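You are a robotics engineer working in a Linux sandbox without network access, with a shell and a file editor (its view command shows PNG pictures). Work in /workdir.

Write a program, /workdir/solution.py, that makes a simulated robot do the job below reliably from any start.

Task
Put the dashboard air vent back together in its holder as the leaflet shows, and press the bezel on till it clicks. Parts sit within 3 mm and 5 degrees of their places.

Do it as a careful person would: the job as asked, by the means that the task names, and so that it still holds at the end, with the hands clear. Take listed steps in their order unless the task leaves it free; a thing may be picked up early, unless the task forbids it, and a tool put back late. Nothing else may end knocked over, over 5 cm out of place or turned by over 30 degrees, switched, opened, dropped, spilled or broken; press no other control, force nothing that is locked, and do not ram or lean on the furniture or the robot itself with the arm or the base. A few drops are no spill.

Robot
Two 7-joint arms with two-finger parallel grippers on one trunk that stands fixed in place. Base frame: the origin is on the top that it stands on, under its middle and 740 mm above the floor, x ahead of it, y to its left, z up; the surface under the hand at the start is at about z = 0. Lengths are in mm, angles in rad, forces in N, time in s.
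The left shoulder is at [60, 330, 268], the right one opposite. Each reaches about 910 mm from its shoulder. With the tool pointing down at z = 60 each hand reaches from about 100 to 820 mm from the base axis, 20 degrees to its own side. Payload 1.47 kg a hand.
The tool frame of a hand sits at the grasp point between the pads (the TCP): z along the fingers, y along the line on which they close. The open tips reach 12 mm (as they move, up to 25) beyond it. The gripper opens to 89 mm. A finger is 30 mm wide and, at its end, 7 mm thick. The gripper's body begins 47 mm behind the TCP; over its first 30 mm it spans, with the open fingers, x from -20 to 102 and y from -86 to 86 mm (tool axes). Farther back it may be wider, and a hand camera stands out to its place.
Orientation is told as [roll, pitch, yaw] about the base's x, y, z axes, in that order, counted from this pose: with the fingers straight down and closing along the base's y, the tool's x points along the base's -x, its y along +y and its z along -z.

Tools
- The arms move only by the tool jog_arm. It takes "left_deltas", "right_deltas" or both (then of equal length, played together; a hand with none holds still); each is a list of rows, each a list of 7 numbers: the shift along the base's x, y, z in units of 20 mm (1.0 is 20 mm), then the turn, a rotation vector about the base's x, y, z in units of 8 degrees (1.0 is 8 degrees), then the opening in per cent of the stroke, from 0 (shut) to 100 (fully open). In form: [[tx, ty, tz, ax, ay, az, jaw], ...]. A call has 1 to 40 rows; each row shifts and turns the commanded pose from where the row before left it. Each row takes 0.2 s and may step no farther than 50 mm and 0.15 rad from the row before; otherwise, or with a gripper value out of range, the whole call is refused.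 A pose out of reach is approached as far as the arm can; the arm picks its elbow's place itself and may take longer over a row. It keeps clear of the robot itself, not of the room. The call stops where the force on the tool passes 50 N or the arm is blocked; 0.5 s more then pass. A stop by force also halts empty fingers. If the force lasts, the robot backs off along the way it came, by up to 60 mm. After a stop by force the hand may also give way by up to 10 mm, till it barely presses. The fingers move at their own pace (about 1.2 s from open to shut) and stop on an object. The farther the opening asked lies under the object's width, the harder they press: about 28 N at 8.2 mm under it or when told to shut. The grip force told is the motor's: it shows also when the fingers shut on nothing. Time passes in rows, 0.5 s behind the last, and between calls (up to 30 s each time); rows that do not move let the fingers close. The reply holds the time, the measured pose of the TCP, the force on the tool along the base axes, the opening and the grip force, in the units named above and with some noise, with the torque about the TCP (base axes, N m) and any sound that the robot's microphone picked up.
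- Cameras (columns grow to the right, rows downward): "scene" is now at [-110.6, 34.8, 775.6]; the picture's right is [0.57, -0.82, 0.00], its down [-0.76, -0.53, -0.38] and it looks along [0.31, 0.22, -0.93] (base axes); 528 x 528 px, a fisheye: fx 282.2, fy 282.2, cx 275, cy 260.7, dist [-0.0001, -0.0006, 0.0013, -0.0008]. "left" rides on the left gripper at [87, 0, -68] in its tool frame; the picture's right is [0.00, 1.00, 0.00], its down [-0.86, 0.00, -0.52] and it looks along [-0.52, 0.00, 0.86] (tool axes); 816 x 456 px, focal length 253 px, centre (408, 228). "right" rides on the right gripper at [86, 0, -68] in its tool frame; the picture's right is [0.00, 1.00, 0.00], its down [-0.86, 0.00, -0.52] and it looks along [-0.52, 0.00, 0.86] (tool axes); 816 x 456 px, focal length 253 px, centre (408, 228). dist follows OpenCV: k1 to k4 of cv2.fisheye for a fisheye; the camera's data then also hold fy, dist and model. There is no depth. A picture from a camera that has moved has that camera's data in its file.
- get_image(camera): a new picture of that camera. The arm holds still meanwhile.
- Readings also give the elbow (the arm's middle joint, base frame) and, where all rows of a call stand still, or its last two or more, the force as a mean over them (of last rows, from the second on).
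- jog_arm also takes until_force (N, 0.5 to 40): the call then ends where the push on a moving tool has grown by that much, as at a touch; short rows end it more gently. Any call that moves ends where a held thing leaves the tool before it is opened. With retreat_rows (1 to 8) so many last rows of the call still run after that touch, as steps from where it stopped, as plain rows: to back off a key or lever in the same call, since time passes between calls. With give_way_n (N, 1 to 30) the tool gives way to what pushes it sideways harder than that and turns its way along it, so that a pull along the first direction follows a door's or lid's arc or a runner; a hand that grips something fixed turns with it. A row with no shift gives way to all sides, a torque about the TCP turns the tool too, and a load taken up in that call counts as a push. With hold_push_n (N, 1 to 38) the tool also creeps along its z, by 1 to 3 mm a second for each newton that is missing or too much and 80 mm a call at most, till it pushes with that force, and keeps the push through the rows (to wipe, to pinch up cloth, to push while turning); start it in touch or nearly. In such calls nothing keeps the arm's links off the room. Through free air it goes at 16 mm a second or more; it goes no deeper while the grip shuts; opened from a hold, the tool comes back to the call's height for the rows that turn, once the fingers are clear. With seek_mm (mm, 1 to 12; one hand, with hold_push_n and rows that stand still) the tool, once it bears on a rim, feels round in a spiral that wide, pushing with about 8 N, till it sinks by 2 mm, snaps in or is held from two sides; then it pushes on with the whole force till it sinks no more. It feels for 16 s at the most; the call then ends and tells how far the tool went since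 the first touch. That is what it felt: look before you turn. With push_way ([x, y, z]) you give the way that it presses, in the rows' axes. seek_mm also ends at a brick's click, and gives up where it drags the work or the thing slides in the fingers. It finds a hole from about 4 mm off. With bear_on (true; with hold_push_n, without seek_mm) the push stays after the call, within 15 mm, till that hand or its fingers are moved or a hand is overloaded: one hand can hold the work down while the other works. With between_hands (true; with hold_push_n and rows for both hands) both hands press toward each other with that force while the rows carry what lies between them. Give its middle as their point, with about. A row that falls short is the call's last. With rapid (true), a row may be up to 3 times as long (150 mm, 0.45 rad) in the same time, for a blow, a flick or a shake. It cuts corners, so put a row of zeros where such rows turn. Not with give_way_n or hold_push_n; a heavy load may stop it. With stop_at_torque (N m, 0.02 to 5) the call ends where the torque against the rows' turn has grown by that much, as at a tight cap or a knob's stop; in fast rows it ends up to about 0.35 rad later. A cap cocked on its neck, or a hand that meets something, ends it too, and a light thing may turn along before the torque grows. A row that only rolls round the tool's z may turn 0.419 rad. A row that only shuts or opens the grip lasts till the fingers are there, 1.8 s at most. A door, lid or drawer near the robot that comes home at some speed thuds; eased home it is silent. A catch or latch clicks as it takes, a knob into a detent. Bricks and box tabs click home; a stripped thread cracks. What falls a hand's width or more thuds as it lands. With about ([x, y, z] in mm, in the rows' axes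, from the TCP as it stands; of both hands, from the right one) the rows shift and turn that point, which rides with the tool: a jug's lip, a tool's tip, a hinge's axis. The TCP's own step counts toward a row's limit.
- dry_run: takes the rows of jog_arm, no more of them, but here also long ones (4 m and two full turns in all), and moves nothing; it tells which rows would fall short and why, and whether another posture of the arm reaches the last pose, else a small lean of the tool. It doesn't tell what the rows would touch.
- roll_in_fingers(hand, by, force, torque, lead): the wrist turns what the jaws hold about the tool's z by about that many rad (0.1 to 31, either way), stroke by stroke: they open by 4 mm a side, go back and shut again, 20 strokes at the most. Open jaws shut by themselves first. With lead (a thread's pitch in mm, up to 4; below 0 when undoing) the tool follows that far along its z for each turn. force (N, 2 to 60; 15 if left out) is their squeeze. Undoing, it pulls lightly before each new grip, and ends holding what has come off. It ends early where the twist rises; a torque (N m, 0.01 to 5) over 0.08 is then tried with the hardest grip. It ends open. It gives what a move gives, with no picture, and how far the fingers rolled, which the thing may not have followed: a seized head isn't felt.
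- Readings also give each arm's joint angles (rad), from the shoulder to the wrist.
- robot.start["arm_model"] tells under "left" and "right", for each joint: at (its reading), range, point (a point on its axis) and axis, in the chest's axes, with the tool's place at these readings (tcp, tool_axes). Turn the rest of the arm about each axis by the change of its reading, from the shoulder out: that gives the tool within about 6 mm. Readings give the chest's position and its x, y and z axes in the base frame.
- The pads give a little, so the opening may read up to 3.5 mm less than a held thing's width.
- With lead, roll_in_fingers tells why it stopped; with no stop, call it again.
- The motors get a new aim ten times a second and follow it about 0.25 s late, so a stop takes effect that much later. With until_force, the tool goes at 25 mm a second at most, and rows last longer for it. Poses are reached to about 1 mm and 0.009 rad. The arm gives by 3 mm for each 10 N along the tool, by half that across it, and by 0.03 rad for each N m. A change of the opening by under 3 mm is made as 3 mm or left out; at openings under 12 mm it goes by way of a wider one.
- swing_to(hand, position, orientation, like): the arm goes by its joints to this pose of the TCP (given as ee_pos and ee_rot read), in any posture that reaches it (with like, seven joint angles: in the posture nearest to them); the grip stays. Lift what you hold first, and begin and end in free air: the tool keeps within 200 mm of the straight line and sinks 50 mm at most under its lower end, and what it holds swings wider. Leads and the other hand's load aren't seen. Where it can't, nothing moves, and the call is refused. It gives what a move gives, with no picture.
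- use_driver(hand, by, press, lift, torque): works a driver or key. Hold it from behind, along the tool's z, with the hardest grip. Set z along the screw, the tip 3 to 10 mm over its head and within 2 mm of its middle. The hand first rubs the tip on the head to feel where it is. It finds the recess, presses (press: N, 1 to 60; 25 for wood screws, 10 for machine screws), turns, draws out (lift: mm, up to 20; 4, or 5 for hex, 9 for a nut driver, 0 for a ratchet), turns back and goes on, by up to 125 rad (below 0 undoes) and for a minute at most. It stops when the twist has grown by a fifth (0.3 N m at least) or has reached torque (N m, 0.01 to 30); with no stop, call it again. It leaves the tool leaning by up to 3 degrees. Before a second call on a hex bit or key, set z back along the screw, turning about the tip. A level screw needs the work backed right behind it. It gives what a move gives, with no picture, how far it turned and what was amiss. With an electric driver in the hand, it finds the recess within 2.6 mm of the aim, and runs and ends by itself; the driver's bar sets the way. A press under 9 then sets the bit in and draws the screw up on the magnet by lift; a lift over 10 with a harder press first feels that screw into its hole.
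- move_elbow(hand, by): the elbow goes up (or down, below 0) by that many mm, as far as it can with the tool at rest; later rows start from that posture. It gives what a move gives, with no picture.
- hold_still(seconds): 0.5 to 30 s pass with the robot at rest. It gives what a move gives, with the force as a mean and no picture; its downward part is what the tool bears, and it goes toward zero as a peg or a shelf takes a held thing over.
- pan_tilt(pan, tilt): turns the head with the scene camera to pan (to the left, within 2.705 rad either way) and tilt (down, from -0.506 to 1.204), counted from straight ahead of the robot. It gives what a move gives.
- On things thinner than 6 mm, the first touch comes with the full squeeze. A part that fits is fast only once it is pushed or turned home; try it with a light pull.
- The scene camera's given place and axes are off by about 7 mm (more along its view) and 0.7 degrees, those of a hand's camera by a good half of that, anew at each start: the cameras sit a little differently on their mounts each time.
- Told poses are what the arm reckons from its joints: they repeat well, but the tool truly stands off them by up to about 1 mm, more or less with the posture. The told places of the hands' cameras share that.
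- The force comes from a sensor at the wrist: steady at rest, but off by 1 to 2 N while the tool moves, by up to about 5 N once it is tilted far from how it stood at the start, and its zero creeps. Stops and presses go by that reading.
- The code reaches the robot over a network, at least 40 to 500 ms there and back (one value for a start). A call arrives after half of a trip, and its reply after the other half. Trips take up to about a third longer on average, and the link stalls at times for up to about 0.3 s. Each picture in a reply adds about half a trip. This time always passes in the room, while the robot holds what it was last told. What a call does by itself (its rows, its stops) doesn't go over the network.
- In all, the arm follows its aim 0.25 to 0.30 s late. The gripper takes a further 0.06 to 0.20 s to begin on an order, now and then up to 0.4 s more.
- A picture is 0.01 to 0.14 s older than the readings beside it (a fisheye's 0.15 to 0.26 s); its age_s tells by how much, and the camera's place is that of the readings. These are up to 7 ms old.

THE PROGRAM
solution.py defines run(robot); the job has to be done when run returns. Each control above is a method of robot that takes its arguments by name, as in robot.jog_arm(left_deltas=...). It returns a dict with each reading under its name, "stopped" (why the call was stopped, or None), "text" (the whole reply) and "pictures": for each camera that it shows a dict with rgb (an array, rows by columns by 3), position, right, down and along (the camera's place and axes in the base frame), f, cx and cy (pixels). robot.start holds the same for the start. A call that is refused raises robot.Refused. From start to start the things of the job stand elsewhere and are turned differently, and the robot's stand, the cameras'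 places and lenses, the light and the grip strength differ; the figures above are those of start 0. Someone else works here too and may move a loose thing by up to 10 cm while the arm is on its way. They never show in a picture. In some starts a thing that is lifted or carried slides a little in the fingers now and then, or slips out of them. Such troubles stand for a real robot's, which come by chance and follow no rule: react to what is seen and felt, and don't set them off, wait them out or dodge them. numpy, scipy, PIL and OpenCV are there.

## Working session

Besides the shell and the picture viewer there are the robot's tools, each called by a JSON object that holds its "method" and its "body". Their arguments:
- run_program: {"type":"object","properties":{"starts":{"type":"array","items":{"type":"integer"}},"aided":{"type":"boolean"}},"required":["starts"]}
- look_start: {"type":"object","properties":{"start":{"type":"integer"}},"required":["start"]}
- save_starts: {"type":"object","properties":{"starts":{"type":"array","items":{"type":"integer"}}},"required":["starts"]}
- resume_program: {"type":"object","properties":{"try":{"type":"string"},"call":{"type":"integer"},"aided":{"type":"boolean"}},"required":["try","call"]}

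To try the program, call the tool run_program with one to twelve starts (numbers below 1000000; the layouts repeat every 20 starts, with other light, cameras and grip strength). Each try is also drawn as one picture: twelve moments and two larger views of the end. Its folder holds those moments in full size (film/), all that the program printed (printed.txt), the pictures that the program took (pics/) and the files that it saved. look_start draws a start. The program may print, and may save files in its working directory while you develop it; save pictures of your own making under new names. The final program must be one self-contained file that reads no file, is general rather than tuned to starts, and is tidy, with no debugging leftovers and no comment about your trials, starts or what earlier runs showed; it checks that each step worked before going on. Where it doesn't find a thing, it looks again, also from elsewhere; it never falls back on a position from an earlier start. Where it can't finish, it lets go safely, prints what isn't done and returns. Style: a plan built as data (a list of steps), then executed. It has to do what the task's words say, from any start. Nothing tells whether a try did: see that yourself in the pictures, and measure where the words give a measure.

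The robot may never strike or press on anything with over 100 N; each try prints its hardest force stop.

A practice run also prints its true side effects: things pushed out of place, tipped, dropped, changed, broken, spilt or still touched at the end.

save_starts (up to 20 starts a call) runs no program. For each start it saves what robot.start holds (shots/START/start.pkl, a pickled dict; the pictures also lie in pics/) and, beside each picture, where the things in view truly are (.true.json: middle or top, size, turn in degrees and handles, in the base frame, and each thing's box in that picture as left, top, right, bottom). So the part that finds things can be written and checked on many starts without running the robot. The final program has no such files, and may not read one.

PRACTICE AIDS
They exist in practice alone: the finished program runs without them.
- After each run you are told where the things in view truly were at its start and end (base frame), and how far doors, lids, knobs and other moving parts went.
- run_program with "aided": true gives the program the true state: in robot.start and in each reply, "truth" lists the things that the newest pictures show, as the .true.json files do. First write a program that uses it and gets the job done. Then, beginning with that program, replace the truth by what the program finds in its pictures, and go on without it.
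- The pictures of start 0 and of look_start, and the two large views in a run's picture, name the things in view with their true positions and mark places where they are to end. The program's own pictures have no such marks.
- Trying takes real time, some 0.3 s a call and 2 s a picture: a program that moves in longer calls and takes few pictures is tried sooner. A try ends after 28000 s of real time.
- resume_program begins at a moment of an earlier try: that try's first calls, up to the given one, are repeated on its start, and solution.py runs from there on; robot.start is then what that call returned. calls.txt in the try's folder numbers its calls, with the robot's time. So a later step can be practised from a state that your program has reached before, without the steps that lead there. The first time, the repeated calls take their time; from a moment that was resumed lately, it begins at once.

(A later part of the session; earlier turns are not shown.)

```bash
cd /workdir && cat src/d_arm.py
```

```text
# ---------------------------------------------------------------- moving

WIDE = 88.7             # the fingers' full opening
CARRY = 148.0           # at this height of the TCP a held part clears everything
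LOOK = 135.0            # and at this one the empty fingers do
EASY_YAW = -2.2         # round this yaw the hand cameras point away from the trunk and the arms' bases
BASES = {"left": np.array([60.0, 330.0]), "right": np.array([60.0, -330.0])}


class Trouble(Exception):
    """Something did not go as it should."""


def stance(x, y, z, yaw, pitch=0.0, roll=0.0):
    """Where a hand is to be; the yaw counts whole turns of the wrist."""
    return np.array([x, y, z, yaw, pitch, roll], float)


def hand_pose(state):
    return pose_of(state[:3], *state[3:])


def backed(state, length):
    """The stance that far back along the fingers."""
    return np.r_[place_of(hand_pose(state), (0, 0, length)), state[3:]]


def at_height(state, height):
    return np.r_[state[:2], height, state[3:]]


def lookout(spot, height, yaw):
    """A stance for looking, moved out to where the hand can turn beside the arms' bases."""
    for base in BASES.values():
        spot = base + (spot - base) * max(1, 185 / norm(spot - base))
    return stance(*spot, height, yaw)


class Arm:
    def __init__(self, robot, side, wrist, home, posture):
        self.robot, self.side, self.base = robot, side, BASES[side]
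        self.wrist = wrist          # the middle of the hand's yaws, counted from the way the arm points
        self.home = home            # the stance in which it is out of the other arm's way
        self.posture = posture      # and its joint angles there
        self.reply, self.opening = robot.start, WIDE
        self.mount, self.calibrated = np.zeros(6), False
        self.load = None            # the width of what the fingers are to be holding
        self.taken_at = None        # the stance in which they took it
        self.aim = self.state(0.0)

    def read(self, name):
        return np.array(self.reply[f"{self.side}_{name}"], float)

    def state(self, yaw_near=None):
        roll, pitch, yaw = self.read("ee_rot")
        return stance(*self.read("ee_pos"), nearest(yaw, self.aim[3] if yaw_near is None else yaw_near), pitch, roll)

    def pose(self):
        return hand_pose(self.state())

    def middle_yaw(self, position):
        x, y = position[:2] - self.base
        return math.atan2(y, x) + self.wrist

    def stance_for(self, pose):
        yaw, pitch, roll = angles_of(pose)
        return stance(*pose[:3, 3], nearest(yaw, self.middle_yaw(pose[:3, 3])), pitch, roll)

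    def strain(self, state):
        """How awkward a stance is, for its yaw, for being near the wrist's stops and for leaning."""
        near_stop = max(0.0, abs(state[3] - self.middle_yaw(state)) - 2.9)
        return abs(state[3] - EASY_YAW) + 20 * near_stop + 20 * (1 - hand_pose(state)[2, 2])

    def rows(self, start, end, step):
        """Rows from one stance to another, on an arc that keeps its distance from the arm's own base."""
        def polar(state):
            x, y = state[:2] - self.base
            return np.r_[math.hypot(x, y), math.atan2(y, x), state[2:]]

        a, b = polar(start), polar(end)
        length = norm((b - a)[:3] * [1, max(a[0], b[0]), 1])
        way = np.linspace(a, b, 1 + math.ceil(max(length / step, norm((b - a)[3:]) / 0.135, 1)))
        way[:, :2] = self.base + way[:, :1] * np.c_[np.cos(way[:, 1]), np.sin(way[:, 1])]
        turns = Rotation.from_euler("xyz", way[:, :2:-1])
        spins = np.degrees((turns[1:] * turns[:-1].inv()).as_rotvec()) / 8
        return np.c_[np.diff(way[:, :3], axis=0) / 20, spins, np.full(len(spins), self.jaw())].tolist()

    def jaw(self):
        return min(100.0, 100 * self.opening / WIDE)

    def jog(self, rows, **options):
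        self.reply = self.robot.jog_arm(**{f"{self.side}_deltas": rows}, **options)

    def above(self, state):
        """The stance over another one at which the hand and its load clear everything."""
        return at_height(state, max(state[2], CARRY if self.load else LOOK))

    def reaches(self, target, *onward):
        """Whether the arm could travel to a stance, and go on from there through others."""
        way = [self.aim, self.above(self.aim), self.above(target), target, *onward]
        rows = [row for start, end in zip(way, way[1:]) for row in self.rows(start, end, 60)]
        return len(rows) > 40 or "every row" in self.robot.dry_run(**{f"{self.side}_deltas": rows})["text"]

    def go(self, target, step=40.0, touch=None):
        """Moves toward a stance, with touch only until something pushes back; tells whether nothing stopped it."""
        rows, halfway = self.rows(self.aim, target, step), (self.aim[3] + target[3]) / 2
        for first in range(0, len(rows), 40):
            self.jog(rows[first:first + 40], **({"until_force": touch} if touch else {}))
            if self.reply["stopped"]:
                break
        now, free = self.state(halfway), not self.reply["stopped"]
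        arrived = free and "out of reach" not in self.reply["text"] and norm((now - target)[:3]) < 3.5
        self.aim = target.copy() if arrived else now
        if self.load and abs(self.read("width") - self.load) > 1 + 0.2 * self.load:
            self.load = None
            raise Trouble("the part slipped out of the fingers")
        return free

    def move(self, target, step=40.0, touch=None, within=4.0):
        """Moves through free air to a stance, or to within so many mm of it."""
        for _ in range(2):
            if not self.go(target, step, touch):
                raise Trouble(f"the {self.side} hand met something on its way")
            if norm((self.aim - target) * [1, 1, 1, 50, 50, 50]) <= within:
                return
        raise Trouble(f"the {self.side} hand cannot get to {np.round(target[:3])}")

    def rise(self, height, step=20.0):
        if self.aim[2] < height - 1:
            self.move(at_height(self.aim, height), step, within=8)

    def travel(self, target, opening=None):
        """Goes up, across and, feeling its way, down to a stance; the fingers take a new opening on the way."""
        self.rise(self.above(self.aim)[2])
        self.opening = self.opening if opening is None else opening
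        self.move(self.above(target), within=40)
        if self.above(target)[2] > target[2] + 1:
            self.move(target, 5, touch=6)

    def swing(self, target, posture):
        """Goes by the joints to an upright stance, in the posture nearest to a given one."""
        self.reply = self.robot.swing_to(hand=self.side, position=target[:3].tolist(),
                                         orientation=[0, 0, float(target[3])], like=posture)
        self.aim = self.state(target[3])

    def go_home(self):
        """Goes out of the way, and takes back the drift of the elbow."""
        if norm((self.aim - self.home)[:4]) > 3:
            self.travel(self.home, WIDE)
        if np.abs(self.read("joint angles") - self.posture).max() > 0.3:
            with suppress(self.robot.Refused):
                self.swing(self.home, self.posture)

    def corrected(self, target, gain=0.7):
        """A stance shifted against the error with which the arm now follows its aim."""
        return target + gain * (self.aim - self.state()) * [1, 1, 1, 1, 0, 0]

    def grip(self, opening):
        self.opening = opening
        self.jog([[0, 0, 0, 0, 0, 0, self.jaw()]])
        return float(self.read("width"))

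    def release(self):
        """Opens the fingers just enough and draws them back."""
        width, self.load = self.load, None
        self.grip(4.4 + 1.08 * width)
        self.move(backed(self.aim, 14), 6, within=12)

    def put_back(self):
        """Sets whatever the fingers still hold down where it was taken, or else on what is below."""
        if self.load:
            with suppress(Trouble):
                self.travel(at_height(self.taken_at, self.taken_at[2] + 20))
        if self.load:
            with suppress(Trouble):
                self.go(at_height(self.aim, 20), 4, touch=3)
                self.release()

    def look(self, screens=()):
        picture = self.robot.get_image(camera=self.side)["pictures"][self.side]
        view = View(picture, self.mount, self.pose(), float(self.read("width")))
        view.screens += screens
        return view

    def look_round(self, pose, screens):
        """Two pictures of a thing, first from its side and then along it."""
        def easiest(yaws, ahead):
            spots = [lookout(pose[:2, 3] + ahead * np.array([math.cos(yaw), math.sin(yaw)]), LOOK, yaw) for yaw in yaws]
            return min((self.stance_for(hand_pose(spot)) for spot in spots), key=self.strain)

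        along = easiest([yaw_of(pose), yaw_of(pose) + PI], 0)
        views = []
        for state in (easiest([along[3] - 1.3, along[3] + 1.3], 20), along):
            self.travel(state, WIDE)
            views.append(self.look(screens))
        return views
```

```bash
cd /workdir && cat src/e_job.py
```

```text
# ---------------------------------------------------------------- the job

HOUSING_LOOKOUTS = [stance(230, 40, 270, 0), stance(280, 180, 270, -PI / 2), stance(280, -130, 270, -PI / 2)]
PART_LOOKOUTS = {"left": [(0, 230), (0, 370), (50, 110), (20, -40), (10, -200)],       # counted from the housing
                 "right": [(10, -270), (10, -130), (40, -400), (20, 0), (20, 170)]}
OTHER = {"left": "right", "right": "left"}
AHEAD = 120             # the hands stay within so much of the housing, since the leaflet stands behind it
BAY = (-15, 0, 0)       # the middle of the housing's large bay
FEELERS = [(0, 0), (1.2, 0), (-1.2, 0), (0.5, 1.3), (-0.5, -1.3), (2.3, 0), (-2.3, 0),
           (-0.6, 1.3), (0.6, -1.3), (1.7, 0.7), (-1.7, -0.7), (3.3, 0), (-3.3, 0)]
PUSHES = (10, 16, 21, 26, 30, 34, 38)
TRIES = 12


class Job:
    def __init__(self, robot):
        self.robot = robot
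        self.arms = {
            "left": Arm(robot, "left", -0.5, stance(170, 580, 200, -PI / 2), [0.5, -0.6, -1.2, 2.3, 2.5, -1.2, -1.9]),
            "right": Arm(robot, "right", -PI, stance(290, -300, 200, -PI / 2), [0.1, -0.9, 0, 2.8, 0, 1.2, -1.45])}
        self.housing = None
        self.fitted = []            # (kind, seat in the housing) of the parts that are in
        self.misses = []            # the poses at which a part was seen but not got
        self.bias = defaultdict(lambda: np.zeros(2))        # by grip: how far beside the aim parts have gone in

    # -------- getting ready

    def unfold_left_arm(self):
        """Brings the left arm into the posture in which it can work close to its own base."""
        arm = self.arms["left"]
        arm.move(stance(167, 715, 220, 0))
        arm.swing(stance(113.5, 523, 170, -PI / 2), [-0.4, -0.45, -0.66, 2.56, 2.81, -0.97, -2.39])
        arm.go_home()

    def make_way_for(self, side):
        self.arms[OTHER[side]].go_home()
        return self.arms[side]

    def find_housing(self):
        arm = self.make_way_for("right")
        for spot in HOUSING_LOOKOUTS:
            arm.travel(spot, WIDE)
            for sighting in detect(arm.look(), HOUSING, (*spot[:2], 0), 260, 2):
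                if sighting.support > 0.55:
                    self.housing = pose_of((*sighting.pose[:2, 3], 0), yaw_of(sighting.pose))
                    return
        raise Trouble("the housing is nowhere to be seen")

    def take_turn(self, side):
        """Sends the other hand out of the way; the first time, calibrates this hand's camera on the housing."""
        if self.housing is None:
            self.find_housing()
        arm = self.make_way_for(side)
        if not arm.calibrated:
            middle, yaw = self.housing[:2, 3], nearest(yaw_of(self.housing), EASY_YAW, PI)
            views = []
            for shift, height, turn in (((20, 70 * np.sign(arm.base[1])), 200, 0), ((0, 0), LOOK, 0),
                                        ((-15, 0), LOOK, PI / 2), ((0, 0), LOOK, PI)):
                spot = lookout(middle + shift, height, yaw - turn)
                if arm.reaches(spot):
                    arm.travel(spot, WIDE)
                    views.append(arm.look(self.screens()[1:]))
            self.housing = calibrate(views, HOUSING.shape, self.housing) if len(views) > 1 else None
            if self.housing is None:
                raise Trouble("the housing is not where it was seen")
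            arm.calibrated = True
        return arm

    # -------- looking

    def screens(self):
        """The shapes and poses of the housing and of what is in it."""
        return [(HOUSING.shape, self.housing)] + [(kind.shape, self.housing @ seat) for kind, seat in self.fitted]

    def see_housing(self, views):
        """Measures the housing anew, since it has play in its holder."""
        self.housing, support = fit(views, HOUSING.shape, self.housing, (3, 3, 0, 0, 0, 0.02))
        if support < 0.42:
            self.housing = None
            raise Trouble("the housing is not where it was seen")

    def in_housing(self, point, margin=5):
        return bool((np.abs(local(self.housing, point)[:2]) < (83 + margin, 27 + margin)).all())

    def is_seated(self, kind, sighting, seat):
        """Whether no point of a part is more than a little off its place."""
        points = kind.shape.points
        seen = local(self.housing @ seat, place_of(sighting.pose, points))
        flips = ([1, 1, 1], [-1, -1, 1])[:1 + kind.reversible]
        return min(norm(seen - points * flip, axis=1).max() for flip in flips) < 4

    def misses_at(self, pose):
        return sum(distance(pose, miss) < 8 for miss in self.misses)

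    def is_loose_part(self, views, kind, sighting):
        """Whether a sighting is no look-alike, no known thing, and not one that was reached for twice in vain."""
        points = place_of(sighting.pose, kind.shape.points)
        inside = sum(shape.holders(local(pose, points)) for shape, pose in self.screens())
        return (np.mean(inside > 0) < 0.25 and self.misses_at(sighting.pose) < 2
                and not any(self.is_seated(kind, sighting, seat) for other, seat in self.fitted if other is kind)
                and (kind not in (VANE, SLAT) or prominence(views, kind.shape, sighting.pose) > 0.18))

    def confirm(self, views, kind, centre, radius, count):
        """A loose part round a centre that the last view shows and that all views bear out, if there is one."""
        for rough in detect(views[-1], kind, centre, radius, count):
            sighting = examine(views, kind, rough, views[-1].camera()[:3, 3] - rough.pose[:3, 3])
            if sighting.support > 0.58 and self.is_loose_part(views, kind, sighting):
                return sighting
        return None

    def look_closer(self, arm, kind, pose, radius):
        views = arm.look_round(pose, [(HOUSING_BULK, self.housing)])
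        return self.confirm(views, kind, (*pose[:2, 3], 4), radius, 2)

    def search(self, arm, kind):
        """Looks for a part beside the housing; upright ones come first, which makes room round a fallen one."""
        arm.go_home()
        for shift in PART_LOOKOUTS[arm.side]:
            spot = lookout(self.housing[:2, 3] + shift, 200, -PI / 2)
            if not arm.reaches(spot):
                continue
            arm.travel(spot, WIDE)
            view = arm.look([(HOUSING_BULK, self.housing)])
            roughs = [rough for rough in detect(view, kind, (spot[0], spot[1] + 30, 4), 170, 5)
                      if rough.support > 0.42 and rough.pose[0, 3] < self.housing[0, 3] + AHEAD
                      and self.is_loose_part([view], kind, rough)]
            roughs.sort(key=lambda rough: -rough.support - 0.25 * (rough.rest is kind.rests[0]))
            for rough in roughs[:4]:
                with suppress(Trouble):
                    sighting = self.look_closer(arm, kind, rough.pose, 18)
                    if sighting:
                        return sighting
        return None

    def inspect(self, arm, kind, seat):
        """Looks for a part in its seat, or else astray in or on the housing."""
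        views = arm.look_round(self.housing @ seat, self.screens()[1:])
        if kind is not BEZEL:
            self.see_housing(views)
            for view in views:
                view.screens.append((HOUSING.shape, self.housing))
        sighting = examine(views, kind, Sighting(self.housing @ seat, 0, kind.rests[0]), np.array([0, 0, 1]))
        if sighting.support > (0.45 if self.is_seated(kind, sighting, seat) else 0.58):
            return sighting
        return (self.confirm(views, kind, place_of(self.housing, (0, 0, RIM)), 90, 2)
                or self.confirm(views, kind, place_of(self.housing, (0, 0, RIM - 23)), 90, 2))

    # -------- handling

    def awkwardness(self, arm, state, part):
        """The strain of a stance; the camera has to clear the housing, and in it the hand leans away from the walls."""
        hand, camera = hand_pose(state), place_of(hand_pose(state), (-70, 0, 47))
        inward = (place_of(self.housing, BAY) - part[:3, 3]) * [1, 1, 0] * self.in_housing(part[:3, 3])
        return (arm.strain(state) - hand[:3, 2] @ inward / max(1, norm(inward) / 10)
                + 4 * (camera[2] < RIM and self.in_housing(camera, 45)))

    def plan_grasp(self, arm, sighting):
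        """The easiest stance in which the arm can take a part, and the pose that it will have in the hand."""
        grip, (yaw, pitch, roll) = sighting.rest.grip, angles_of(sighting.pose)
        if not grip.follows_roll:
            roll = angles_of(sighting.rest.pose)[2]
        part = pose_of(sighting.pose[:3, 3], yaw, pitch, roll)
        ways = [(arm.stance_for(part @ pose_of(roll=lean) @ inv(held)), held)
                for held in [pose_of(yaw=flip) @ grip.held for flip in (0, PI)[:1 + grip.either_way]]
                for lean in np.linspace(-grip.lean, grip.lean, 7)]
        for grasp, held in sorted(ways, key=lambda way: self.awkwardness(arm, way[0], part)):
            if arm.reaches(backed(grasp, 27), backed(grasp, -3)):
                return grasp, held.copy()
        raise Trouble(f"the {arm.side} hand cannot reach the part")

    def draw_clear(self, arm, kind, sighting):
        """Slides a fallen blade with the shut fingertips till there is room to take it; gives where it then lies."""
        for _ in range(3):
            part, (grasp, _) = sighting.pose, self.plan_grasp(arm, sighting)
            slides = slides_to_room(arm.look([(HOUSING_BULK, self.housing)]), kind.shape, part)
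            slide = next((slide for slide in slides if norm(slide) >= 12 * self.misses_at(part)
                          and arm.reaches(grasp + stance(*slide, 0))), None)
            if slide is None or not slide.any():
                break
            arm.travel(backed(grasp, 27), 0)
            arm.go(arm.corrected(grasp), 4, touch=3)
            arm.jog(arm.rows(arm.aim, arm.aim + stance(*slide, 0), 4), hold_push_n=5)
            arm.aim = arm.state()
            sighting = self.look_closer(arm, kind, pose_of(slide) @ part, 18 + int(norm(slide)))
            if sighting is None:
                raise Trouble(f"the {kind.name} is not where it was drawn")
            if not sighting.rest.grip.needs_room:
                break
        return sighting

    def pick(self, arm, kind, sighting):
        """Takes hold of a part; gives its pose in the hand."""
        grip, part = sighting.rest.grip, sighting.pose
        self.misses.append(part)
        grasp, held = self.plan_grasp(arm, sighting)
        arm.travel(backed(grasp, 27), grip.opening)
        seen, support = fit([arm.look(self.screens())], kind.shape, part, level_slack(part, 3, 0.03))
        if support < 0.42:
            raise Trouble(f"the {kind.name} is no longer where it was seen")
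        grasp[:4] += *(seen - part)[:3, 3], nearest(yaw_of(seen) - yaw_of(part), 0)
        arm.go(arm.corrected(grasp), 4, touch=4)
        if norm((arm.state() - grasp)[:3]) > 5:
            raise Trouble(f"the fingers did not get round the {kind.name}")
        held[0, 3], _, held[2, 3] = local(arm.pose(), seen[:3, 3])
        if not -min(3.5, grip.width / 2) < arm.grip(0) - grip.width < 1.5:
            arm.grip(grip.opening)
            raise Trouble(f"the fingers did not close on the {kind.name}")
        arm.load, arm.taken_at = grip.width, grasp
        self.misses.pop()
        return held

    def over_seat(self, arm, seat, carried, height, shift=(0, 0)):
        """The stance that has a part at a height over its seat, or a shift beside that."""
        return arm.stance_for(self.housing @ seat @ pose_of((*shift, height - seat[2, 3])) @ inv(carried))

    def plan_entry(self, arm, kind, grip, held, seat):
        """The easiest turn, out of its pose in the seat, with which the hand can let go of a part."""
        turns = [pose_of(yaw=flip, roll=swing)
                 for flip in (0, PI)[:1 + kind.reversible] for swing in (grip.swing, -grip.swing)]
        ways = [(self.over_seat(arm, seat, held @ inv(turn), grip.let_go), turn) for turn in turns]
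        for state, turn in sorted(ways, key=lambda way: self.awkwardness(arm, way[0], self.housing @ seat)):
            if arm.reaches(state):
                return turn
        raise Trouble(f"the {arm.side} hand cannot reach the {kind.name}'s seat")

    def see_held(self, arm, kind, grip, held):
        """Measures the housing, and how a part has slid in the fingers but for a turn about its pins."""
        view = arm.look(self.screens()[1:])
        expected = view.hand_pose @ held
        pose, support = fit([view], kind.shape, expected, grip.slide)
        slid = inv(expected) @ pose if support > 0.35 else np.eye(4)
        view.screens.append((kind.shape, expected @ slid))
        self.see_housing([view])
        return held @ pose_of(slid[:3, 3], *angles_of(slid)[:2])

    def insert(self, arm, kind, grip, held, seat):
        """Lowers a held part into its seat, feeling round where it catches, and lets go."""
        def lower(shift):
            for height, step, gain in ((grip.catches + 6, 4, 0.7), (grip.let_go, 2, 0.5)):
                target = self.over_seat(arm, seat, held @ inv(turn), height, self.bias[grip] + shift)
                if not arm.go(arm.corrected(target, gain), step, touch=3):
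                    break
            return place_of(arm.pose(), held[:3, 3])[2]

        turn = self.plan_entry(arm, kind, grip, held, seat)
        arm.rise(arm.aim[2] + 20, 7)
        arm.travel(self.over_seat(arm, seat, held @ inv(turn), 116))
        held = self.see_held(arm, kind, grip, held)
        heights = {}
        for shift in FEELERS:
            heights[shift] = lower(shift)
            if heights[shift] < grip.entered:
                self.bias[grip] += 0.7 * np.array(shift)
                break
            arm.rise(arm.aim[2] + max(8, grip.catches + 8 - heights[shift]), 8)
        else:
            if min(heights.values()) > grip.entered + 5:
                raise Trouble(f"the {kind.name} finds no way into the housing")
            lower(min(heights, key=heights.get))
        arm.release()

    def fit_part(self, kind, side, seat):
        """Puts a part in and looks whether it sits; takes it up again if not, if need be with the other hand."""
        self.misses = []
        for attempt in range(TRIES + 1):
            try:
                arm = self.take_turn(side)
                sighting = self.inspect(arm, kind, seat) if attempt else None
                if sighting and self.is_seated(kind, sighting, seat):
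                    self.fitted.append((kind, seat))
                    return
                if attempt == TRIES:
                    break
                sighting = sighting or self.search(arm, kind)
                if sighting is None:
                    side, self.misses = OTHER[side], []
                    raise Trouble(f"the {arm.side} hand sees no {kind.name} that it can take")
                if sighting.rest.grip.needs_room and not self.in_housing(sighting.pose[:3, 3]):
                    sighting = self.draw_clear(arm, kind, sighting)
                self.insert(arm, kind, sighting.rest.grip, self.pick(arm, kind, sighting), seat)
            except (Trouble, self.robot.Refused) as trouble:
                print(f"Trying again, as {trouble}")
                self.arms[side].put_back()
        raise Trouble(f"the {kind.name} would not go in")

    def press_once(self, arm):
        """Presses with the open fingertips on the bezel's long bars, harder and harder; tells whether it clicked."""
        yaw = nearest(yaw_of(self.housing) - 1.017, EASY_YAW, PI)
        arm.travel(stance(*self.housing[:2, 3], 112, yaw), WIDE)
        if arm.go(arm.corrected(stance(*self.housing[:2, 3], 98, yaw)), 2, touch=3):
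            raise Trouble("the fingers found no bezel to press")
        slip = np.zeros(2)
        for force in PUSHES:
            arm.jog([[*(slip / 40).tolist(), 0, 0, 0, 0, 100]] * 2 + [[0, 0, 0, 0, 0, 0, 100]] * 5, hold_push_n=force)
            arm.aim, slip = arm.state(), 0.3 * arm.read("wrist_force")[:2]
            if "heard: snap" in arm.reply["text"] or arm.reply["stopped"]:
                break
        else:
            arm.go(at_height(arm.aim, arm.aim[2] - 14), 1)
        return "heard: snap" in arm.reply["text"]

    def press_bezel(self):
        for _ in range(3):
            arm = self.take_turn("right")
            clicked = self.press_once(arm)
            arm.rise(LOOK, 8)
            if clicked:
                return
        raise Trouble("the bezel did not click")

    def clear_hands(self):
        for arm in self.arms.values():
            arm.put_back()
            arm.go_home()


# ---------------------------------------------------------------- the plan

@dataclass
class Step:
    title: str
    action: object
    arguments: tuple = ()


PLAN = [
    Step("unfold the left arm", Job.unfold_left_arm),
    Step("find the housing in its holder", Job.find_housing),
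    *[Step(f"lay in vane {n}", Job.fit_part, (VANE, "right", pose_of((-15, y, 50))))
      for n, y in enumerate((11, -11), 1)],
    *[Step(f"lay in slat {n}", Job.fit_part, (SLAT, "left", pose_of((SLAT_NOTCHES[k], 0, 74), PI / 2)))
      for n, k in enumerate((0, 5, 1, 4, 2, 3), 1)],
    Step("lay in the thumb wheel", Job.fit_part, (WHEEL, "right", pose_of((66, 0, 74)))),
    Step("lay the bezel on, its small window over the wheel", Job.fit_part, (BEZEL, "right", pose_of((0, 0, 85)))),
    Step("press the bezel on till it clicks", Job.press_bezel),
    Step("take the hands clear", Job.clear_hands),
]


def run(robot):
    job = Job(robot)
    for number, step in enumerate(PLAN):
        try:
            step.action(job, *step.arguments)
        except (Trouble, robot.Refused) as trouble:
            print(f"Stopped, as {trouble}. Not done: " + "; ".join(left.title for left in PLAN[number:]))
            with suppress(Trouble, robot.Refused):
                job.clear_hands()
            return
        print(f"Done: {step.title}")
```

```bash
cd /workdir && cat src/b_vision.py src/c_find.py
```

```text
# ---------------------------------------------------------------- seeing

class View:
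    """A picture of a hand camera; mount is that camera's correction, shared by all its pictures."""

    def __init__(self, picture, mount, hand_pose, opening):
        self.rgb = np.asarray(picture["rgb"], np.float32)
        self.tones = cv2.GaussianBlur(np.sqrt(self.rgb + 8), (0, 0), 0.7)
        axes = np.array([picture["right"], picture["down"], picture["along"]], float).T
        self.told = pose_of(picture["position"])
        self.told[:3, :3] = Rotation.from_matrix(axes).as_matrix()
        self.focal, self.centre = picture["f"], np.array([picture["cx"], picture["cy"]]) - 0.5
        self.mount, self.hand_pose = mount, hand_pose
        self.screens = [(finger_shape(opening), hand_pose)]

    def camera(self):
        return self.told @ nudge(self.mount)

    def pixels(self, points):
        seen = local(self.camera(), points)
        return self.focal * seen[..., :2] / np.maximum(seen[..., 2:], 1) + self.centre

    def in_sight(self, points):
        """Which points lie in the picture, clear of the gripper's body and of known things."""
        u, v = self.pixels(points).T
        clear = (u > 4) & (u < self.rgb.shape[1] - 5) & (v > 4) & (v < 0.9 * self.rgb.shape[0])
        for shape, pose in self.screens:
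            clear[clear] = ~shape.hides(local(pose, points[clear]), local(pose, self.camera()[:3, 3]))
        return clear

    def edges(self, shape, pose):
        """The shape's visible edge points, in its own frame, and their normals in the picture."""
        points, tangents = shape.edges_seen(local(pose, self.camera()[:3, 3]))
        run = self.pixels(place_of(pose, points + 0.1 * tangents)) - self.pixels(place_of(pose, points))
        keep = self.in_sight(place_of(pose, points)) & (norm(run, axis=1) > 0.04)
        return points[keep], unit(run[keep])[:, ::-1] * [-1, 1]

    def contrast(self, pixels, normals, gap=0.7):
        """The strength of the picture's edge across the normals, at a grid of pixels."""
        ahead, behind = (cv2.remap(self.tones, (pixels + side * normals).astype(np.float32), None, cv2.INTER_LINEAR)
                         for side in (gap, -gap))
        return norm(ahead - behind, axis=-1)

    def match(self, shape, pose, reach):
        """For each visible edge point: itself, its normal, the picture's edge nearest to it, and a weight."""
        points, normals = self.edges(shape, pose)
        if not len(points):
            return points, normals, normals, np.zeros(0)
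        pixels, steps = self.pixels(place_of(pose, points)), np.arange(-reach - 0.5, reach + 0.6, 0.5)
        line = pixels[:, None] + steps[:, None] * normals[:, None]
        strength = self.contrast(line, normals[:, None])
        before, here, after = strength[:, :-2], strength[:, 1:-1], strength[:, 2:]
        peaks = np.where((here >= before) & (here > after) & (here > 0.2), here / (here + 1.0), 0)
        best = (np.arange(len(points)), (peaks * np.exp(-(steps[1:-1] / reach) ** 2)).argmax(1))
        bend = np.minimum(before[best] - 2 * here[best] + after[best], -1e-6)
        offset = steps[1:-1][best[1]] + np.clip(0.25 * (before[best] - after[best]) / bend, -0.25, 0.25)
        return points, normals, pixels + offset[:, None] * normals, peaks[best]

    def misfit(self, matches, pose):
        points, normals, found, _ = matches
        return ((self.pixels(place_of(pose, points)) - found) * normals).sum(1)


SCATTER = 2 * qmc.Sobol(6, seed=0).random(2048) - 1


def align(views, shape, pose, slack):
    """The pose within slack (three shifts, three turns, in the shape's frame) that lies best on the edges."""
    sights = []
    for view in views:
        points, normals = view.edges(shape, pose)
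        every = len(points) // 250 + 1
        if len(points):
            sights.append((view, points[::every], normals[::every]))
    if not sights:
        return pose
    steps = np.zeros((1, 6))
    for spread, gap, kept in ((1.0, 2.0, 8), (0.3, 1.2, 4), (0.1, 0.7, 1)):
        steps = np.clip(np.repeat(steps, len(SCATTER) // len(steps), 0) + spread * SCATTER * slack, -slack, slack)
        turns = Rotation.from_rotvec(steps[:, 3:]).as_matrix()
        score = 0
        for view, points, normals in sights:
            moved = points @ turns.transpose(0, 2, 1) + steps[:, None, :3]
            strength = view.contrast(view.pixels(place_of(pose, moved)), normals, gap)
            rarity = (normals @ inv(normals.T @ normals + np.eye(2)) * normals).sum(1)
            score = score + strength / (strength + 2.0) @ rarity
        steps = steps[np.argsort(-score)[:kept]]
    return pose @ nudge(steps[0])


def refine(views, shape, pose, slack):
    """Draws a nearly right pose onto the edges; also gives the share of the shape's edges that are found."""
    slack = np.array(slack, float)
    free = np.diag(slack)[slack > 0]
    for reach in (2.5, 1.5, 1.5):
        matches = [view.match(shape, pose, reach) for view in views]
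        weights = np.concatenate([match[3] for match in matches])
        if len(weights) < 12:
            return pose, 0.0

        def misses(x):
            return np.concatenate([view.misfit(match, pose @ nudge(x @ free)) for view, match in zip(views, matches)])

        x = least_squares(lambda x: np.r_[misses(x) * weights, 0.5 * x], np.zeros(len(free)),
                          loss="cauchy", f_scale=0.4, max_nfev=8).x
        support = np.mean((np.abs(misses(x)) < 0.8) & (weights > 0.25))
        pose = pose @ nudge(x @ free)
    return pose, float(support)


def fit(views, shape, pose, slack):
    return refine(views, shape, align(views, shape, pose, np.array(slack, float)), slack)


def clearest(fits):
    return max(fits, key=lambda one: one[1])


MOUNT_SLACK = np.array([3, 3, 5, 0.008, 0.008, 0.008])


def calibrate(views, shape, pose):
    """Corrects the views' camera mount so that they all show the level shape in one place; gives that place."""
    mount = views[0].mount
    matches = []
    for view in views:
        own, _ = fit([view], shape, pose, (12, 12, 10, 0, 0, 0.03))
        own, support = fit([view], shape, own, (3, 3, 3, 0.02, 0.02, 0.02))
        if support < 0.5:
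            return None
        matches.append(view.match(shape, own, 1.5))

    def placed(x):
        return pose @ pose_of((x[6], x[7], 0), x[8] / 100)

    def misses(x):
        mount[:] = x[:6] * MOUNT_SLACK
        wobble = x[9:].reshape(-1, 3)
        return np.concatenate([view.misfit(match, pose_of(0.4 * shift) @ placed(x)) * match[3]
                               for view, match, shift in zip(views, matches, wobble)] + [x[:6], x[9:]])

    x = least_squares(misses, np.zeros(9 + 3 * len(views)), max_nfev=15).x
    mount[:] = x[:6] * MOUNT_SLACK
    return placed(x)


def paint_map(view, paint, centre, height, radius):
    """How strongly a level square round a centre shows a paint, at 1 mm a pixel."""
    image = paint(cv2.GaussianBlur(view.rgb, (0, 0), 0.6))
    neutral = float(np.median(image))
    image[int(0.9 * len(image)):] = neutral
    for shape, pose in view.screens:
        for corners in shape.prisms:
            outline = view.pixels(place_of(pose, corners.reshape(-1, 3))).clip(-4000, 4000)
            cv2.fillConvexPoly(image, cv2.convexHull(outline.astype(np.int32)), neutral)
    steps = np.arange(-radius, radius + 1.0)
    x, y = np.meshgrid(centre[0] + steps, centre[1] + steps)
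    pixels = view.pixels(np.dstack([x, y, np.full_like(x, height)])).astype(np.float32)
    return cv2.remap(image, pixels, None, cv2.INTER_LINEAR, borderValue=neutral)


def hunches(view, paint, rest, centre, radius, count):
    """Rough level poses on a floor, within a radius of a centre on it, where all of a rest's probes show the paint."""
    half = radius + int(max(abs(x) + length for _, outer in rest.probes for x, _, length, _ in outer))
    plan = paint_map(view, paint, centre, centre[2] + rest.face, half)
    best, best_yaw = np.full(plan.shape, -np.inf), np.zeros(plan.shape)
    for yaw in np.arange(rest.yaws) * PI / rest.yaws:
        turn = cv2.getRotationMatrix2D((half, half), math.degrees(yaw), 1)
        upright = cv2.warpAffine(plan, turn, plan.shape, borderMode=cv2.BORDER_REPLICATE)

        def mean(patches):
            return sum(np.roll(cv2.blur(upright, (2 * int(length) + 1, 2 * int(width) + 1)), (-int(y), -int(x)), (0, 1))
                       for x, y, length, width in patches) / len(patches)

        response = np.min([mean(inner) - mean(outer) for inner, outer in rest.probes], axis=0)
        response = cv2.warpAffine(response, turn, plan.shape, flags=cv2.INTER_LINEAR | cv2.WARP_INVERSE_MAP)
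        best_yaw[response > best] = yaw
        best = np.maximum(best, response)
    y, x = np.mgrid[-half:half + 1, -half:half + 1]
    best[np.hypot(x, y) > radius] = 0
    found = []
    while len(found) < count and best.max() > 0.12:
        at = np.unravel_index(best.argmax(), best.shape)
        found.append(pose_of(np.add(centre, (x[at], y[at], 0)), best_yaw[at]))
        best[np.hypot(x - x[at], y - y[at]) < 14] = 0
    return found


@dataclass
class Sighting:
    pose: np.ndarray
    support: float
    rest: Rest


def detect(view, kind, centre, radius, count):
    """Things of a kind that a picture shows within a radius of a centre on their floor, the clearest first."""
    found = []
    for rest in kind.rests:
        for rough in hunches(view, kind.paint, rest, centre, radius, count):
            pose, support = clearest(fit([view], kind.shape, rough @ pose_of(yaw=twin) @ rest.pose, rest.slack)
                                     for twin in rest.twins)
            if not kind.reversible:
                pose, support = clearest([(pose, support), refine([view], kind.shape, turned(pose, PI), rest.slack)])
            found.append(Sighting(pose, support, rest))
    distinct = []
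    for sighting in sorted(found, key=lambda one: -one.support):
        if sighting.support > 0.3 and all(distance(sighting.pose, other.pose) > 15 for other in distinct):
            distinct.append(sighting)
    return distinct


def examine(views, kind, sighting, way):
    """Settles a sighting on several views; it counts as raised along a way, or tilted, only if that fits much better."""
    pose, slack = sighting.pose, np.array([4, 4, 4, *kind.sway])
    level, level_support = fit(views, kind.shape, pose, np.minimum(sighting.rest.slack, slack))
    free, _ = clearest(fit(views, kind.shape, pose_of(way * rise / way[2]) @ pose, slack) for rise in (-3, 3, 9, 15))
    free, free_support = fit(views, kind.shape, free, slack / 2)
    if free_support > level_support + 0.08:
        return Sighting(free, free_support, sighting.rest)
    return Sighting(level, level_support, sighting.rest)


def level_slack(pose, shift, turn):
    """The slack, in its own frame, of a thing that can only slide and turn on a level floor."""
    upright = np.abs(pose[2, :3]) > 0.8
    return np.r_[shift * ~upright, turn * upright]



def prominence(views, shape, pose):
    """By how much a blade's long edges are plainer all along it than beyond its ends, as those of a rim are not."""
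    end = shape.points[:, 0].max()
    beyond = np.linspace(end + 3, end + 18, 10)
    along, plainness, counts = np.r_[-beyond, np.linspace(6 - end, end - 6, 50), beyond], np.zeros(70), np.zeros(70)
    for view in views:
        points, _ = view.edges(shape, pose)
        for across in np.unique(points[np.abs(points[:, 0]) < end - 7, 1:].round(2), axis=0):
            line = place_of(pose, np.c_[along, np.tile(across, (70, 1))])
            pixels, seen = view.pixels(line), view.in_sight(line)
            normal = unit(pixels[-1] - pixels[0])[::-1] * [-1, 1]
            strength = view.contrast(pixels + np.array([[[-0.5]], [[0]], [[0.5]]]) * normal, normal).max(0)
            plainness += seen * strength / (strength + 2)
            counts += seen
    plainness, counts = plainness.reshape(7, 10).sum(1), counts.reshape(7, 10).sum(1)
    means = plainness / np.maximum(counts, 1)
    return float(min(means[1:-1][counts[1:-1] > 0], default=0) - means[[0, -1]].max())


def slides_to_room(view, shape, pose):
    """Slides of a flat blade, the best first: short ones, over plain floor, to where the fingers fit beside it."""
    floor, end = pose_of(place_of(pose, (0, 0, -4)), yaw_of(pose)), int(shape.points[:, 0].max())
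    y, x = np.mgrid[-90:91, -140:141]
    points = place_of(floor, np.dstack([x, y, 0 * x]))
    plan = cv2.remap(view.tones, view.pixels(points).astype(np.float32), None, cv2.INTER_LINEAR)
    clutter = np.clip(norm(np.gradient(plan, axis=(0, 1)), axis=(0, 3)) - 0.4, 0, 1)
    clutter[~view.in_sight(points.reshape(-1, 3)).reshape(x.shape)] = 1
    clutter[(np.abs(x) < end + 3) & (np.abs(y) < 14)] = 0
    under_fingers, under_blade = (cv2.boxFilter(clutter, -1, size, normalize=False)
                                  for size in ((35, 47), (2 * end + 1, 23)))

    def cost(slide):
        column, row = np.linspace((140, 90), slide + (140, 90), 8).round().astype(int).T
        return under_fingers[row[-1], column[-1]] + under_blade[row, column].max() + norm(slide) / 5 + 8 * slide.any()

    slides = sorted(np.mgrid[-64:65:4, -48:49:4].reshape(2, -1).T, key=cost)
    return [floor[:3, :2] @ slide for slide in slides[:30]]
```

```bash
cd /workdir && cat shim.py inj.py br.py exp_pinch.py; ls runs; diff src_v3/a_geometry.py src/a_geometry.py
```

```text
# ======== development shim
import pickle as _pk, time as _tm, traceback as _tb
np.set_printoptions(precision=1, suppress=True, linewidth=200)
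_OUT, _LOG, _ST = [], [], dict(truth=None, t=0, n=0)
def say(*a): _OUT.append('%6.1f ' % _ST['t'] + ' '.join(str(x) for x in a))
_print = print
def print(*a): say('##', *a); (_print(*a) if not str(a[0]).startswith('Done') else None)
def _P(p): return '%s y%.1f p%.1f r%.1f' % (p[:3, 3], *np.degrees(Rotation.from_matrix(p[:3, :3]).as_euler('xyz'))[::-1])
def _near(name, p):
    T = [t for t in _ST['truth'] or [] if name.split()[-1] in t['name']]
    if not T: return ''
    t = min(T, key=lambda t: np.linalg.norm(np.array(t['centre']) - p[:3, 3]))
    return '| true %s y%s t%s' % (t['centre'], t['yaw'], t.get('tilt'))
class _Robot:
    def __init__(s, r): s._r = r; s.start = r.start; s.Refused = r.Refused
    def __getattr__(s, name):
        def call(**k):
            r = getattr(s._r, name)(**k); _ST['n'] += 1
            if r.get('truth') is not None: _ST['truth'] = r['truth']
            _ST['t'] = r.get('time_s') or _ST['t']
            if name == 'dry_run':
                if 'every row' not in r['text']: say('    dry', r['text'][:170].replace('\n', ' '))
            else:
                for l in r.get('text', '').split('\n'):
                    if any(w in l for w in ('reach', 'heard', 'stopped in')) and 'as was asked' not in l: say('    ! call', _ST['n'], l[:150])
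            return r
        return call
_look = Arm.look
def _look2(s, *a):
    v = _look(s, *a); _LOG.append(dict(told=v.told, focal=v.focal, centre=v.centre, mount=s.mount, hand_pose=v.hand_pose, opening=float(s.read('width')), side=s.side, truth=_ST['truth'], call=_ST['n'], where=[f.name for f in _tb.extract_stack() if f.name not in ('look_round', 'look_closer')][-2], housing=_ST['job'].housing))
    v.id = len(_LOG) - 1; return v
Arm.look = _look2
_KINDS = {id(k.shape): k.name for k in (HOUSING, WHEEL, BEZEL, VANE, SLAT)}
_fit, _detect, _go, _grip, _cal, _init = fit, detect, Arm.go, Arm.grip, calibrate, Job.__init__
def fit(views, shape, pose, slack):
    r = _fit(views, shape, pose, slack); w = _tb.extract_stack()[-2].name
    if w not in ('<genexpr>', '<listcomp>', 'detect', 'calibrate', 'examine'): say('  fit', w, [v.id for v in views], _KINDS.get(id(shape)), 'moved', local(pose, r[0][:3, 3]), _P(r[0]), 's%.2f' % r[1], _near(_KINDS.get(id(shape), '?'), r[0]))
    return r
def detect(view, kind, *a):
    r = _detect(view, kind, *a); say('  detect', view.id, kind.name, '; '.join('%s s%.2f' % (_P(x.pose), x.support) for x in r[:4]), _near(kind.name, r[0].pose) if r else ''); return r
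_examine = examine
def examine(views, kind, *a):
    r = _examine(views, kind, *a); say('  examine', [v.id for v in views], kind.name, _P(r.pose), 's%.2f' % r.support, _near(kind.name, r.pose)); return r
def calibrate(views, *a):
    r = _cal(views, *a); say('  calibrate', len(views), views[0].mount * [1, 1, 1, 57, 57, 57], r is not None and _P(r)); return r
def _go2(s, target, step=40.0, touch=None):
    r = _go(s, target, step, touch)
    if touch and (touch < 6 or not r): say('    feel', 'ok' if r else 'STOP', s.state()[:3], 'ypr', np.degrees(s.state()[3:]), 'err', (s.state() - target)[:3], 'F', s.read('wrist_force'))
    return r
def _grip2(s, o): r = _grip(s, o); say('    grip call', _ST['n'], round(o, 1), '->', r, 'q', s.read('joint angles')); return r
def _init2(s, r): _init(s, r); _ST['job'] = s
Arm.go, Arm.grip, Job.__init__ = _go2, _grip2, _init2
_slides = slides_to_room
def slides_to_room(view, shape, pose):
    r = _slides(view, shape, pose); say('  SLIDES', view.id, r[0][:2], r[1][:2]); return r
_jog0 = Arm.jog
def _jog3(s, rows, **k):
    _jog0(s, rows, **k)
    if 'hold_push_n' in k: say('    push', k['hold_push_n'], s.read('ee_pos'), 'F', s.read('wrist_force'), s.reply['stopped'])
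Arm.jog = _jog3
_run = run
def run(robot):
    try: _run(_Robot(robot))
    except Exception: say(_tb.format_exc()); _print(_tb.format_exc())
    finally:
        say('END', [(t['name'][-5:], t['centre'], t.get('tilt')) for t in _ST['truth'] or [] if t['name'][-4:] in ('slat', 'vane', 'heel', 'ezel')])
        open('out.txt', 'w').write('\n'.join(_OUT) + '\n'); _pk.dump(_LOG, open('log.pkl', 'wb'))


# ======== drop injection (development)
_INJ = dict(left=None, n={}, rng=None, p=0.75)
_pick, _jog = Job.pick, Arm.jog
def _pick2(s, arm, kind, sighting):
    say('  PICK', kind.name, 'rest', kind.rests.index(sighting.rest), _P(sighting.pose))
    held = _pick(s, arm, kind, sighting)
    if _INJ['rng'] is None: _INJ['rng'] = np.random.default_rng(int(s.robot.start['pictures']['scene']['rgb'].sum()) % 100000)
    rng, key = _INJ['rng'], len(s.fitted)
    _INJ['left'] = None
    if sighting.rest is kind.rests[0] and _INJ['n'].get(key, 0) < 1 and rng.random() < _INJ['p']:
        _INJ['n'][key] = 1
        _INJ['left'] = int(rng.integers(4, 8) if kind is WHEEL or rng.random() < 0.5 else rng.integers(8, 17))
    return held
def _jog2(s, rows, **k):
    left = _INJ['left']
    if not s.load or left is None or k: return _jog(s, rows, **k)
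    if left > len(rows):
        _INJ['left'] -= len(rows); return _jog(s, rows, **k)
    _INJ['left'] = None
    o = 100 * (s.load + 12) / WIDE
    _jog(s, rows[:left] + [r[:6] + [o] for r in rows[left:left + 2]] + [[0] * 6 + [o]] * 4)
    say('  INJECTED drop at', s.read('ee_pos'))
    _jog(s, [[0] * 7])
Job.pick, Arm.jog = _pick2, _jog2
"""brief of a run: the recoveries"""
import sys,re,glob
for f in sorted(sum((glob.glob('runs/%s*/out.txt'%a) for a in sys.argv[1:]),[])):
    print('=====',f); L=open(f).read().split('\n'); flat=False
    for l in L:
        if 'PICK' in l: flat='rest 1' in l
        if 'SLIDES' in l: flat=True
        if '## Done' in l: flat=False
        if 'INJECTED' in l or ('slipped' in l and not flat): continue
        if ('##' in l and 'Done' not in l) or 'Traceback' in l or 'Error' in l or 'SLIDES' in l or (flat and re.search('PICK|push|feel|grip call|see_held|examine',l)):
            print(re.sub(r' ypr \[.*?\]| q \[.*?\]| F \[.*?\]','',re.sub(r'  +',' ',l))[:150])
        if 'grip call' in l and re.search(r' 28\.\d ->',l): flat=False
    print(' '.join(re.findall(r'## Done: (?:lay in |lay the )?(\w+ ?\d?)',open(f).read())), '| injected',sum('INJECTED' in l for l in L), '| end',L[-2][:7])

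def run(robot):
    r = _Robot(robot); job = Job(r); arm = job.arms['left']; arm.opening = 28
    def snap(tag):
        rep = r.get_image(camera='left'); im = np.asarray(rep['pictures']['left']['rgb'])
        t = min((t for t in _ST['truth'] if 'slat' in t['name']), key=lambda t: norm(t['centre'][:2] - arm.aim[:2]))
        _print(tag, arm.read('ee_pos'), 'w', arm.read('width'), 'gf', arm.read('finger_force'), 'F', arm.read('wrist_force'), t['centre'], t['tilt'], t['foot_top_z'], arm.reply['stopped'])
        ims.append(cv2.resize(((im[215:325, 338:478] / 255.) ** 0.55 * 255).astype(np.uint8), None, fx=2.7, fy=2.7, interpolation=cv2.INTER_CUBIC)[::-1, ::-1])
    ims = []
    arm.go(at_height(arm.aim + stance(0.8, 0.5, 0, 0), 24), 4, touch=3)
    row = lambda o: [0, 0, 0, 0, 0, 0, 100 * o / WIDE]
    arm.go(at_height(arm.aim, arm.aim[2] - 5), 2); snap('push')
    arm.jog([row(24)] * 4); snap('24')
    arm.jog([row(20)] * 4); snap('20')
    arm.jog([row(15)] * 4); snap('15')
    arm.aim = arm.state(); arm.opening = 15; arm.go(at_height(arm.aim, 60), 3); snap('up')
    cv2.imwrite('strip.png', np.hstack(ims)[..., ::-1])
002_start8
003_start0
004_start0
005_start0
006_start0
007_start0
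008_start0
009_start0
010_start17
011_start17
012_start17
012_start3
012_start6
013_start1
013_start10
013_start16
013_start17
013_start19
013_start3
013_start5
013_start8
014_start10
014_start16
014_start2
014_start3
015_start16
015_start4
015_start7
015_start9
016_start10
016_start16
016_start2
016_start3
017_start16
018_start10
018_start15
018_start16
018_start19
019_start1
019_start19
019_start5
019_start8
020_start1
020_start19
020_start5
020_start8
021_start8
022_start8
023_start1
024_start1
025_start8
026_start8
215a216
>     needs_room: bool = False    # whether the fingertips have to get down to the floor beside the part
241c242
< def blade_kind(name, half_length, slide, let_go, flat_grip):
---
> def blade_kind(name, half_length, slide, let_go, flat_heights, flat_swing):
248a250,251
>     by_edges = Grip(pose_of((0, -4, -18.5), roll=PI / 2), 22, 28, (2, 0, 1.5, 0, 0.012, 0), *flat_heights,
>                     swing=flat_swing, follows_roll=True, needs_room=True)
250c253
<              Rest(pose_of((0, -4, 2), roll=PI / 2), 3, on_face, yaws // 2, (0, PI), (7, 0, 5, 0, 0.15, 0), flat_grip)]
---
>              Rest(pose_of((0, -4, 2), roll=PI / 2), 3, on_face, yaws // 2, (0, PI), (7, 0, 5, 0, 0.15, 0), by_edges)]
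254,265d256
< def vane_kind():
<     by_edges = Grip(pose_of((0, -4, -19.5), roll=PI / 2), 22, 30, (2, 0, 1.5, 0, 0.012, 0), 90, 85, 79,
<                     swing=1.13, follows_roll=True)
<     return blade_kind("vane", 62, (2, 1.5, 0, 0, 0, 0.012), 75, by_edges)
< 
< 
< def slat_kind():
<     by_pins = Grip(pose_of((10, 0, -16), yaw=-PI / 2, roll=PI / 2), 52.2, 61, (1.5, 2, 2, 0.3, 0, 0),
<                    94, 90, 82, swing=0.87, either_way=False)
<     return blade_kind("slat", 22.2, (0, 1.5, 0, 0, 0, 0), 78, by_pins)
< 
< 
289c280,283
< HOUSING, VANE, SLAT, WHEEL, BEZEL = housing_kind(), vane_kind(), slat_kind(), wheel_kind(), bezel_kind()
---
> HOUSING, WHEEL, BEZEL = housing_kind(), wheel_kind(), bezel_kind()
> VANE = blade_kind("vane", 62, (2, 1.5, 0, 0, 0, 0.012), 75, (90, 85, 79), 1.13)
> SLAT = blade_kind("slat", 22.2, (0, 1.5, 0, 0, 0, 0), 78, (87, 82.5, 79), 1.92)
> HOUSING_BULK = Shape([box(-83, 83, -27, 27, 0, RIM)], 50)
```

```bash
cd /workdir && cat exp_flip.py; cat runs/025_start8/printed.txt | head -60; cat runs/024_start1/printed.txt | head -40
```

```text
VARIANTS = [(4, 0, -1), (4, 0, 1), (4, 1.5, -1), (4, 1.5, 1), (1.5, 0, -1), (1.5, 0, 1), (7, 0, -1), (7, 0, 1)]
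def _trials(job, side, kind, name, spot, n):
    r = job.robot; arm = job.take_turn(side); rng = np.random.default_rng(5)
    row = lambda o: [0, 0, 0, 0, 0, 0, 100 * o / WIDE]
    def truth(at):
        view = arm.look()
        return min((t for t in _ST['truth'] if name in t['name']), key=lambda t: norm(t['centre'][:2] - np.array(at[:2]))), view
    def fresh():
        arm.travel(lookout(job.housing[:2, 3] + PART_LOOKOUTS[side][0], 200, -PI / 2), WIDE); t, _ = truth((300, arm.aim[1]))
        s = stance(*t['centre'][:2], 41, nearest(math.radians(t['yaw']), -PI / 2, PI)); arm.travel(s, 13); arm.grip(0)
    def lay():
        ways = [stance(*spot, 39, -PI / 2 + rng.uniform(-0.5, 0.5), 0, 0.5 * sign) for sign in rng.permutation([-1, 1])]
        s = next((w for w in ways if arm.reaches(w)), ways[0])
        if norm(arm.aim[:2] - spot) > 60: arm.rise(LOOK); arm.go(at_height(s, LOOK))
        else: arm.go(at_height(arm.aim, 60), 10); arm.go(at_height(s, 60), 20)
        arm.go(s, 10); arm.grip(34); arm.opening = 50; arm.go(stance(*arm.aim[:2], 70, arm.aim[3]), 10)
    fresh(); lay(); k = 0; fails = 0
    for trial in range(n):
        t, view = truth(arm.aim); say('at', t['centre']); yaw = nearest(math.radians(t['yaw']), -PI / 2, PI)
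        if t['tilt'] < 45:
            arm.opening = 20; s = stance(*t['centre'][:2], t['centre'][2] + 26, yaw); arm.go(at_height(s, 60), 20); arm.go(s, 8); arm.grip(0); lay(); continue
        if norm(t['centre'][:2] - np.array(spot)) > 80 or fails > 12: say('lost', t['centre']); break
        fits = [_fit([view], kind.shape, pose_of((*t['centre'][:2], 0), yaw + tw) @ kind.rests[1].pose, (2, 2, 2, 0, 0.03, 0))[1] for tw in (0, PI)]
        sign = 1 if fits[0] > fits[1] else -1          # trailing edge toward the hand's +y
        pre, tilt, want = VARIANTS[k % len(VARIANTS)]; k += 1
        if want != sign: sign, yaw = want, yaw + PI
        arm.go(stance(*t['centre'][:2], 70, yaw), 20)
        s = backed(stance(*t['centre'][:2], 0, yaw, 0, -sign * math.radians(tilt)), 20); arm.opening = 28
        arm.go(at_height(s, 45), 20); arm.go(arm.corrected(s), 4, touch=3); z0 = arm.state()[2]
        arm.go(at_height(arm.aim, arm.aim[2] - pre), 2.5); f0 = arm.read('wrist_force')[2]; W = []; roll = math.degrees(arm.state()[5]) * -sign; tq = local(pose_of(yaw=yaw), arm.read('torque'))[0] * sign
        for rows in [[row(o) for o in np.linspace(27, 12, 16)], [row(0)]]:
            arm.jog(rows); W.append('%.1f%s' % (arm.read('width'), '' if not arm.reply['stopped'] else '!' if 'left the tool' in arm.reply['stopped'] else '!!!'))
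        w = arm.read('width'); arm.aim = arm.state()
        say('TRIAL', 'tilt', tilt, 'side', sign, 'fit %.2f' % abs(fits[0] - fits[1]), 'z %.1f F %.0f roll %.1f tq %.2f' % (z0, f0, roll, tq), W)
        if 2 < w < 5: fails = 0; arm.grip(12); arm.go(at_height(arm.aim, z0 + 12), 6); say('    regrip', arm.grip(0), truth(arm.aim)[0]['foot_top_z']); lay()
        elif 19 < w < 23:
            fails = 0; arm.opening = 0; arm.go(at_height(arm.aim, 40), 5)
            turn = rng.uniform(-0.7, 0.7) + PI * (yaw > 0)
            arm.go(stance(*spot, 30, -PI / 2 + turn), 15); w = arm.read('width')
            if abs(w - 22) > 1: say('    lifted', w)
            arm.grip(30); arm.opening = 50; arm.go(at_height(arm.aim, 70), 10)
        else: fails += 1; arm.look(); arm.go(at_height(arm.aim, 34), 5); arm.opening = 50; arm.go(at_height(arm.aim, 70), 10)
def run(robot):
    try:
        job = Job(_Robot(robot)); job.unfold_left_arm(); job.find_housing()
        _trials(job, 'left', SLAT, 'slat', (300, 560), 32)
    except Exception: say(_tb.format_exc())
    open('out.txt', 'w').write('\n'.join(_OUT) + '\n')
```

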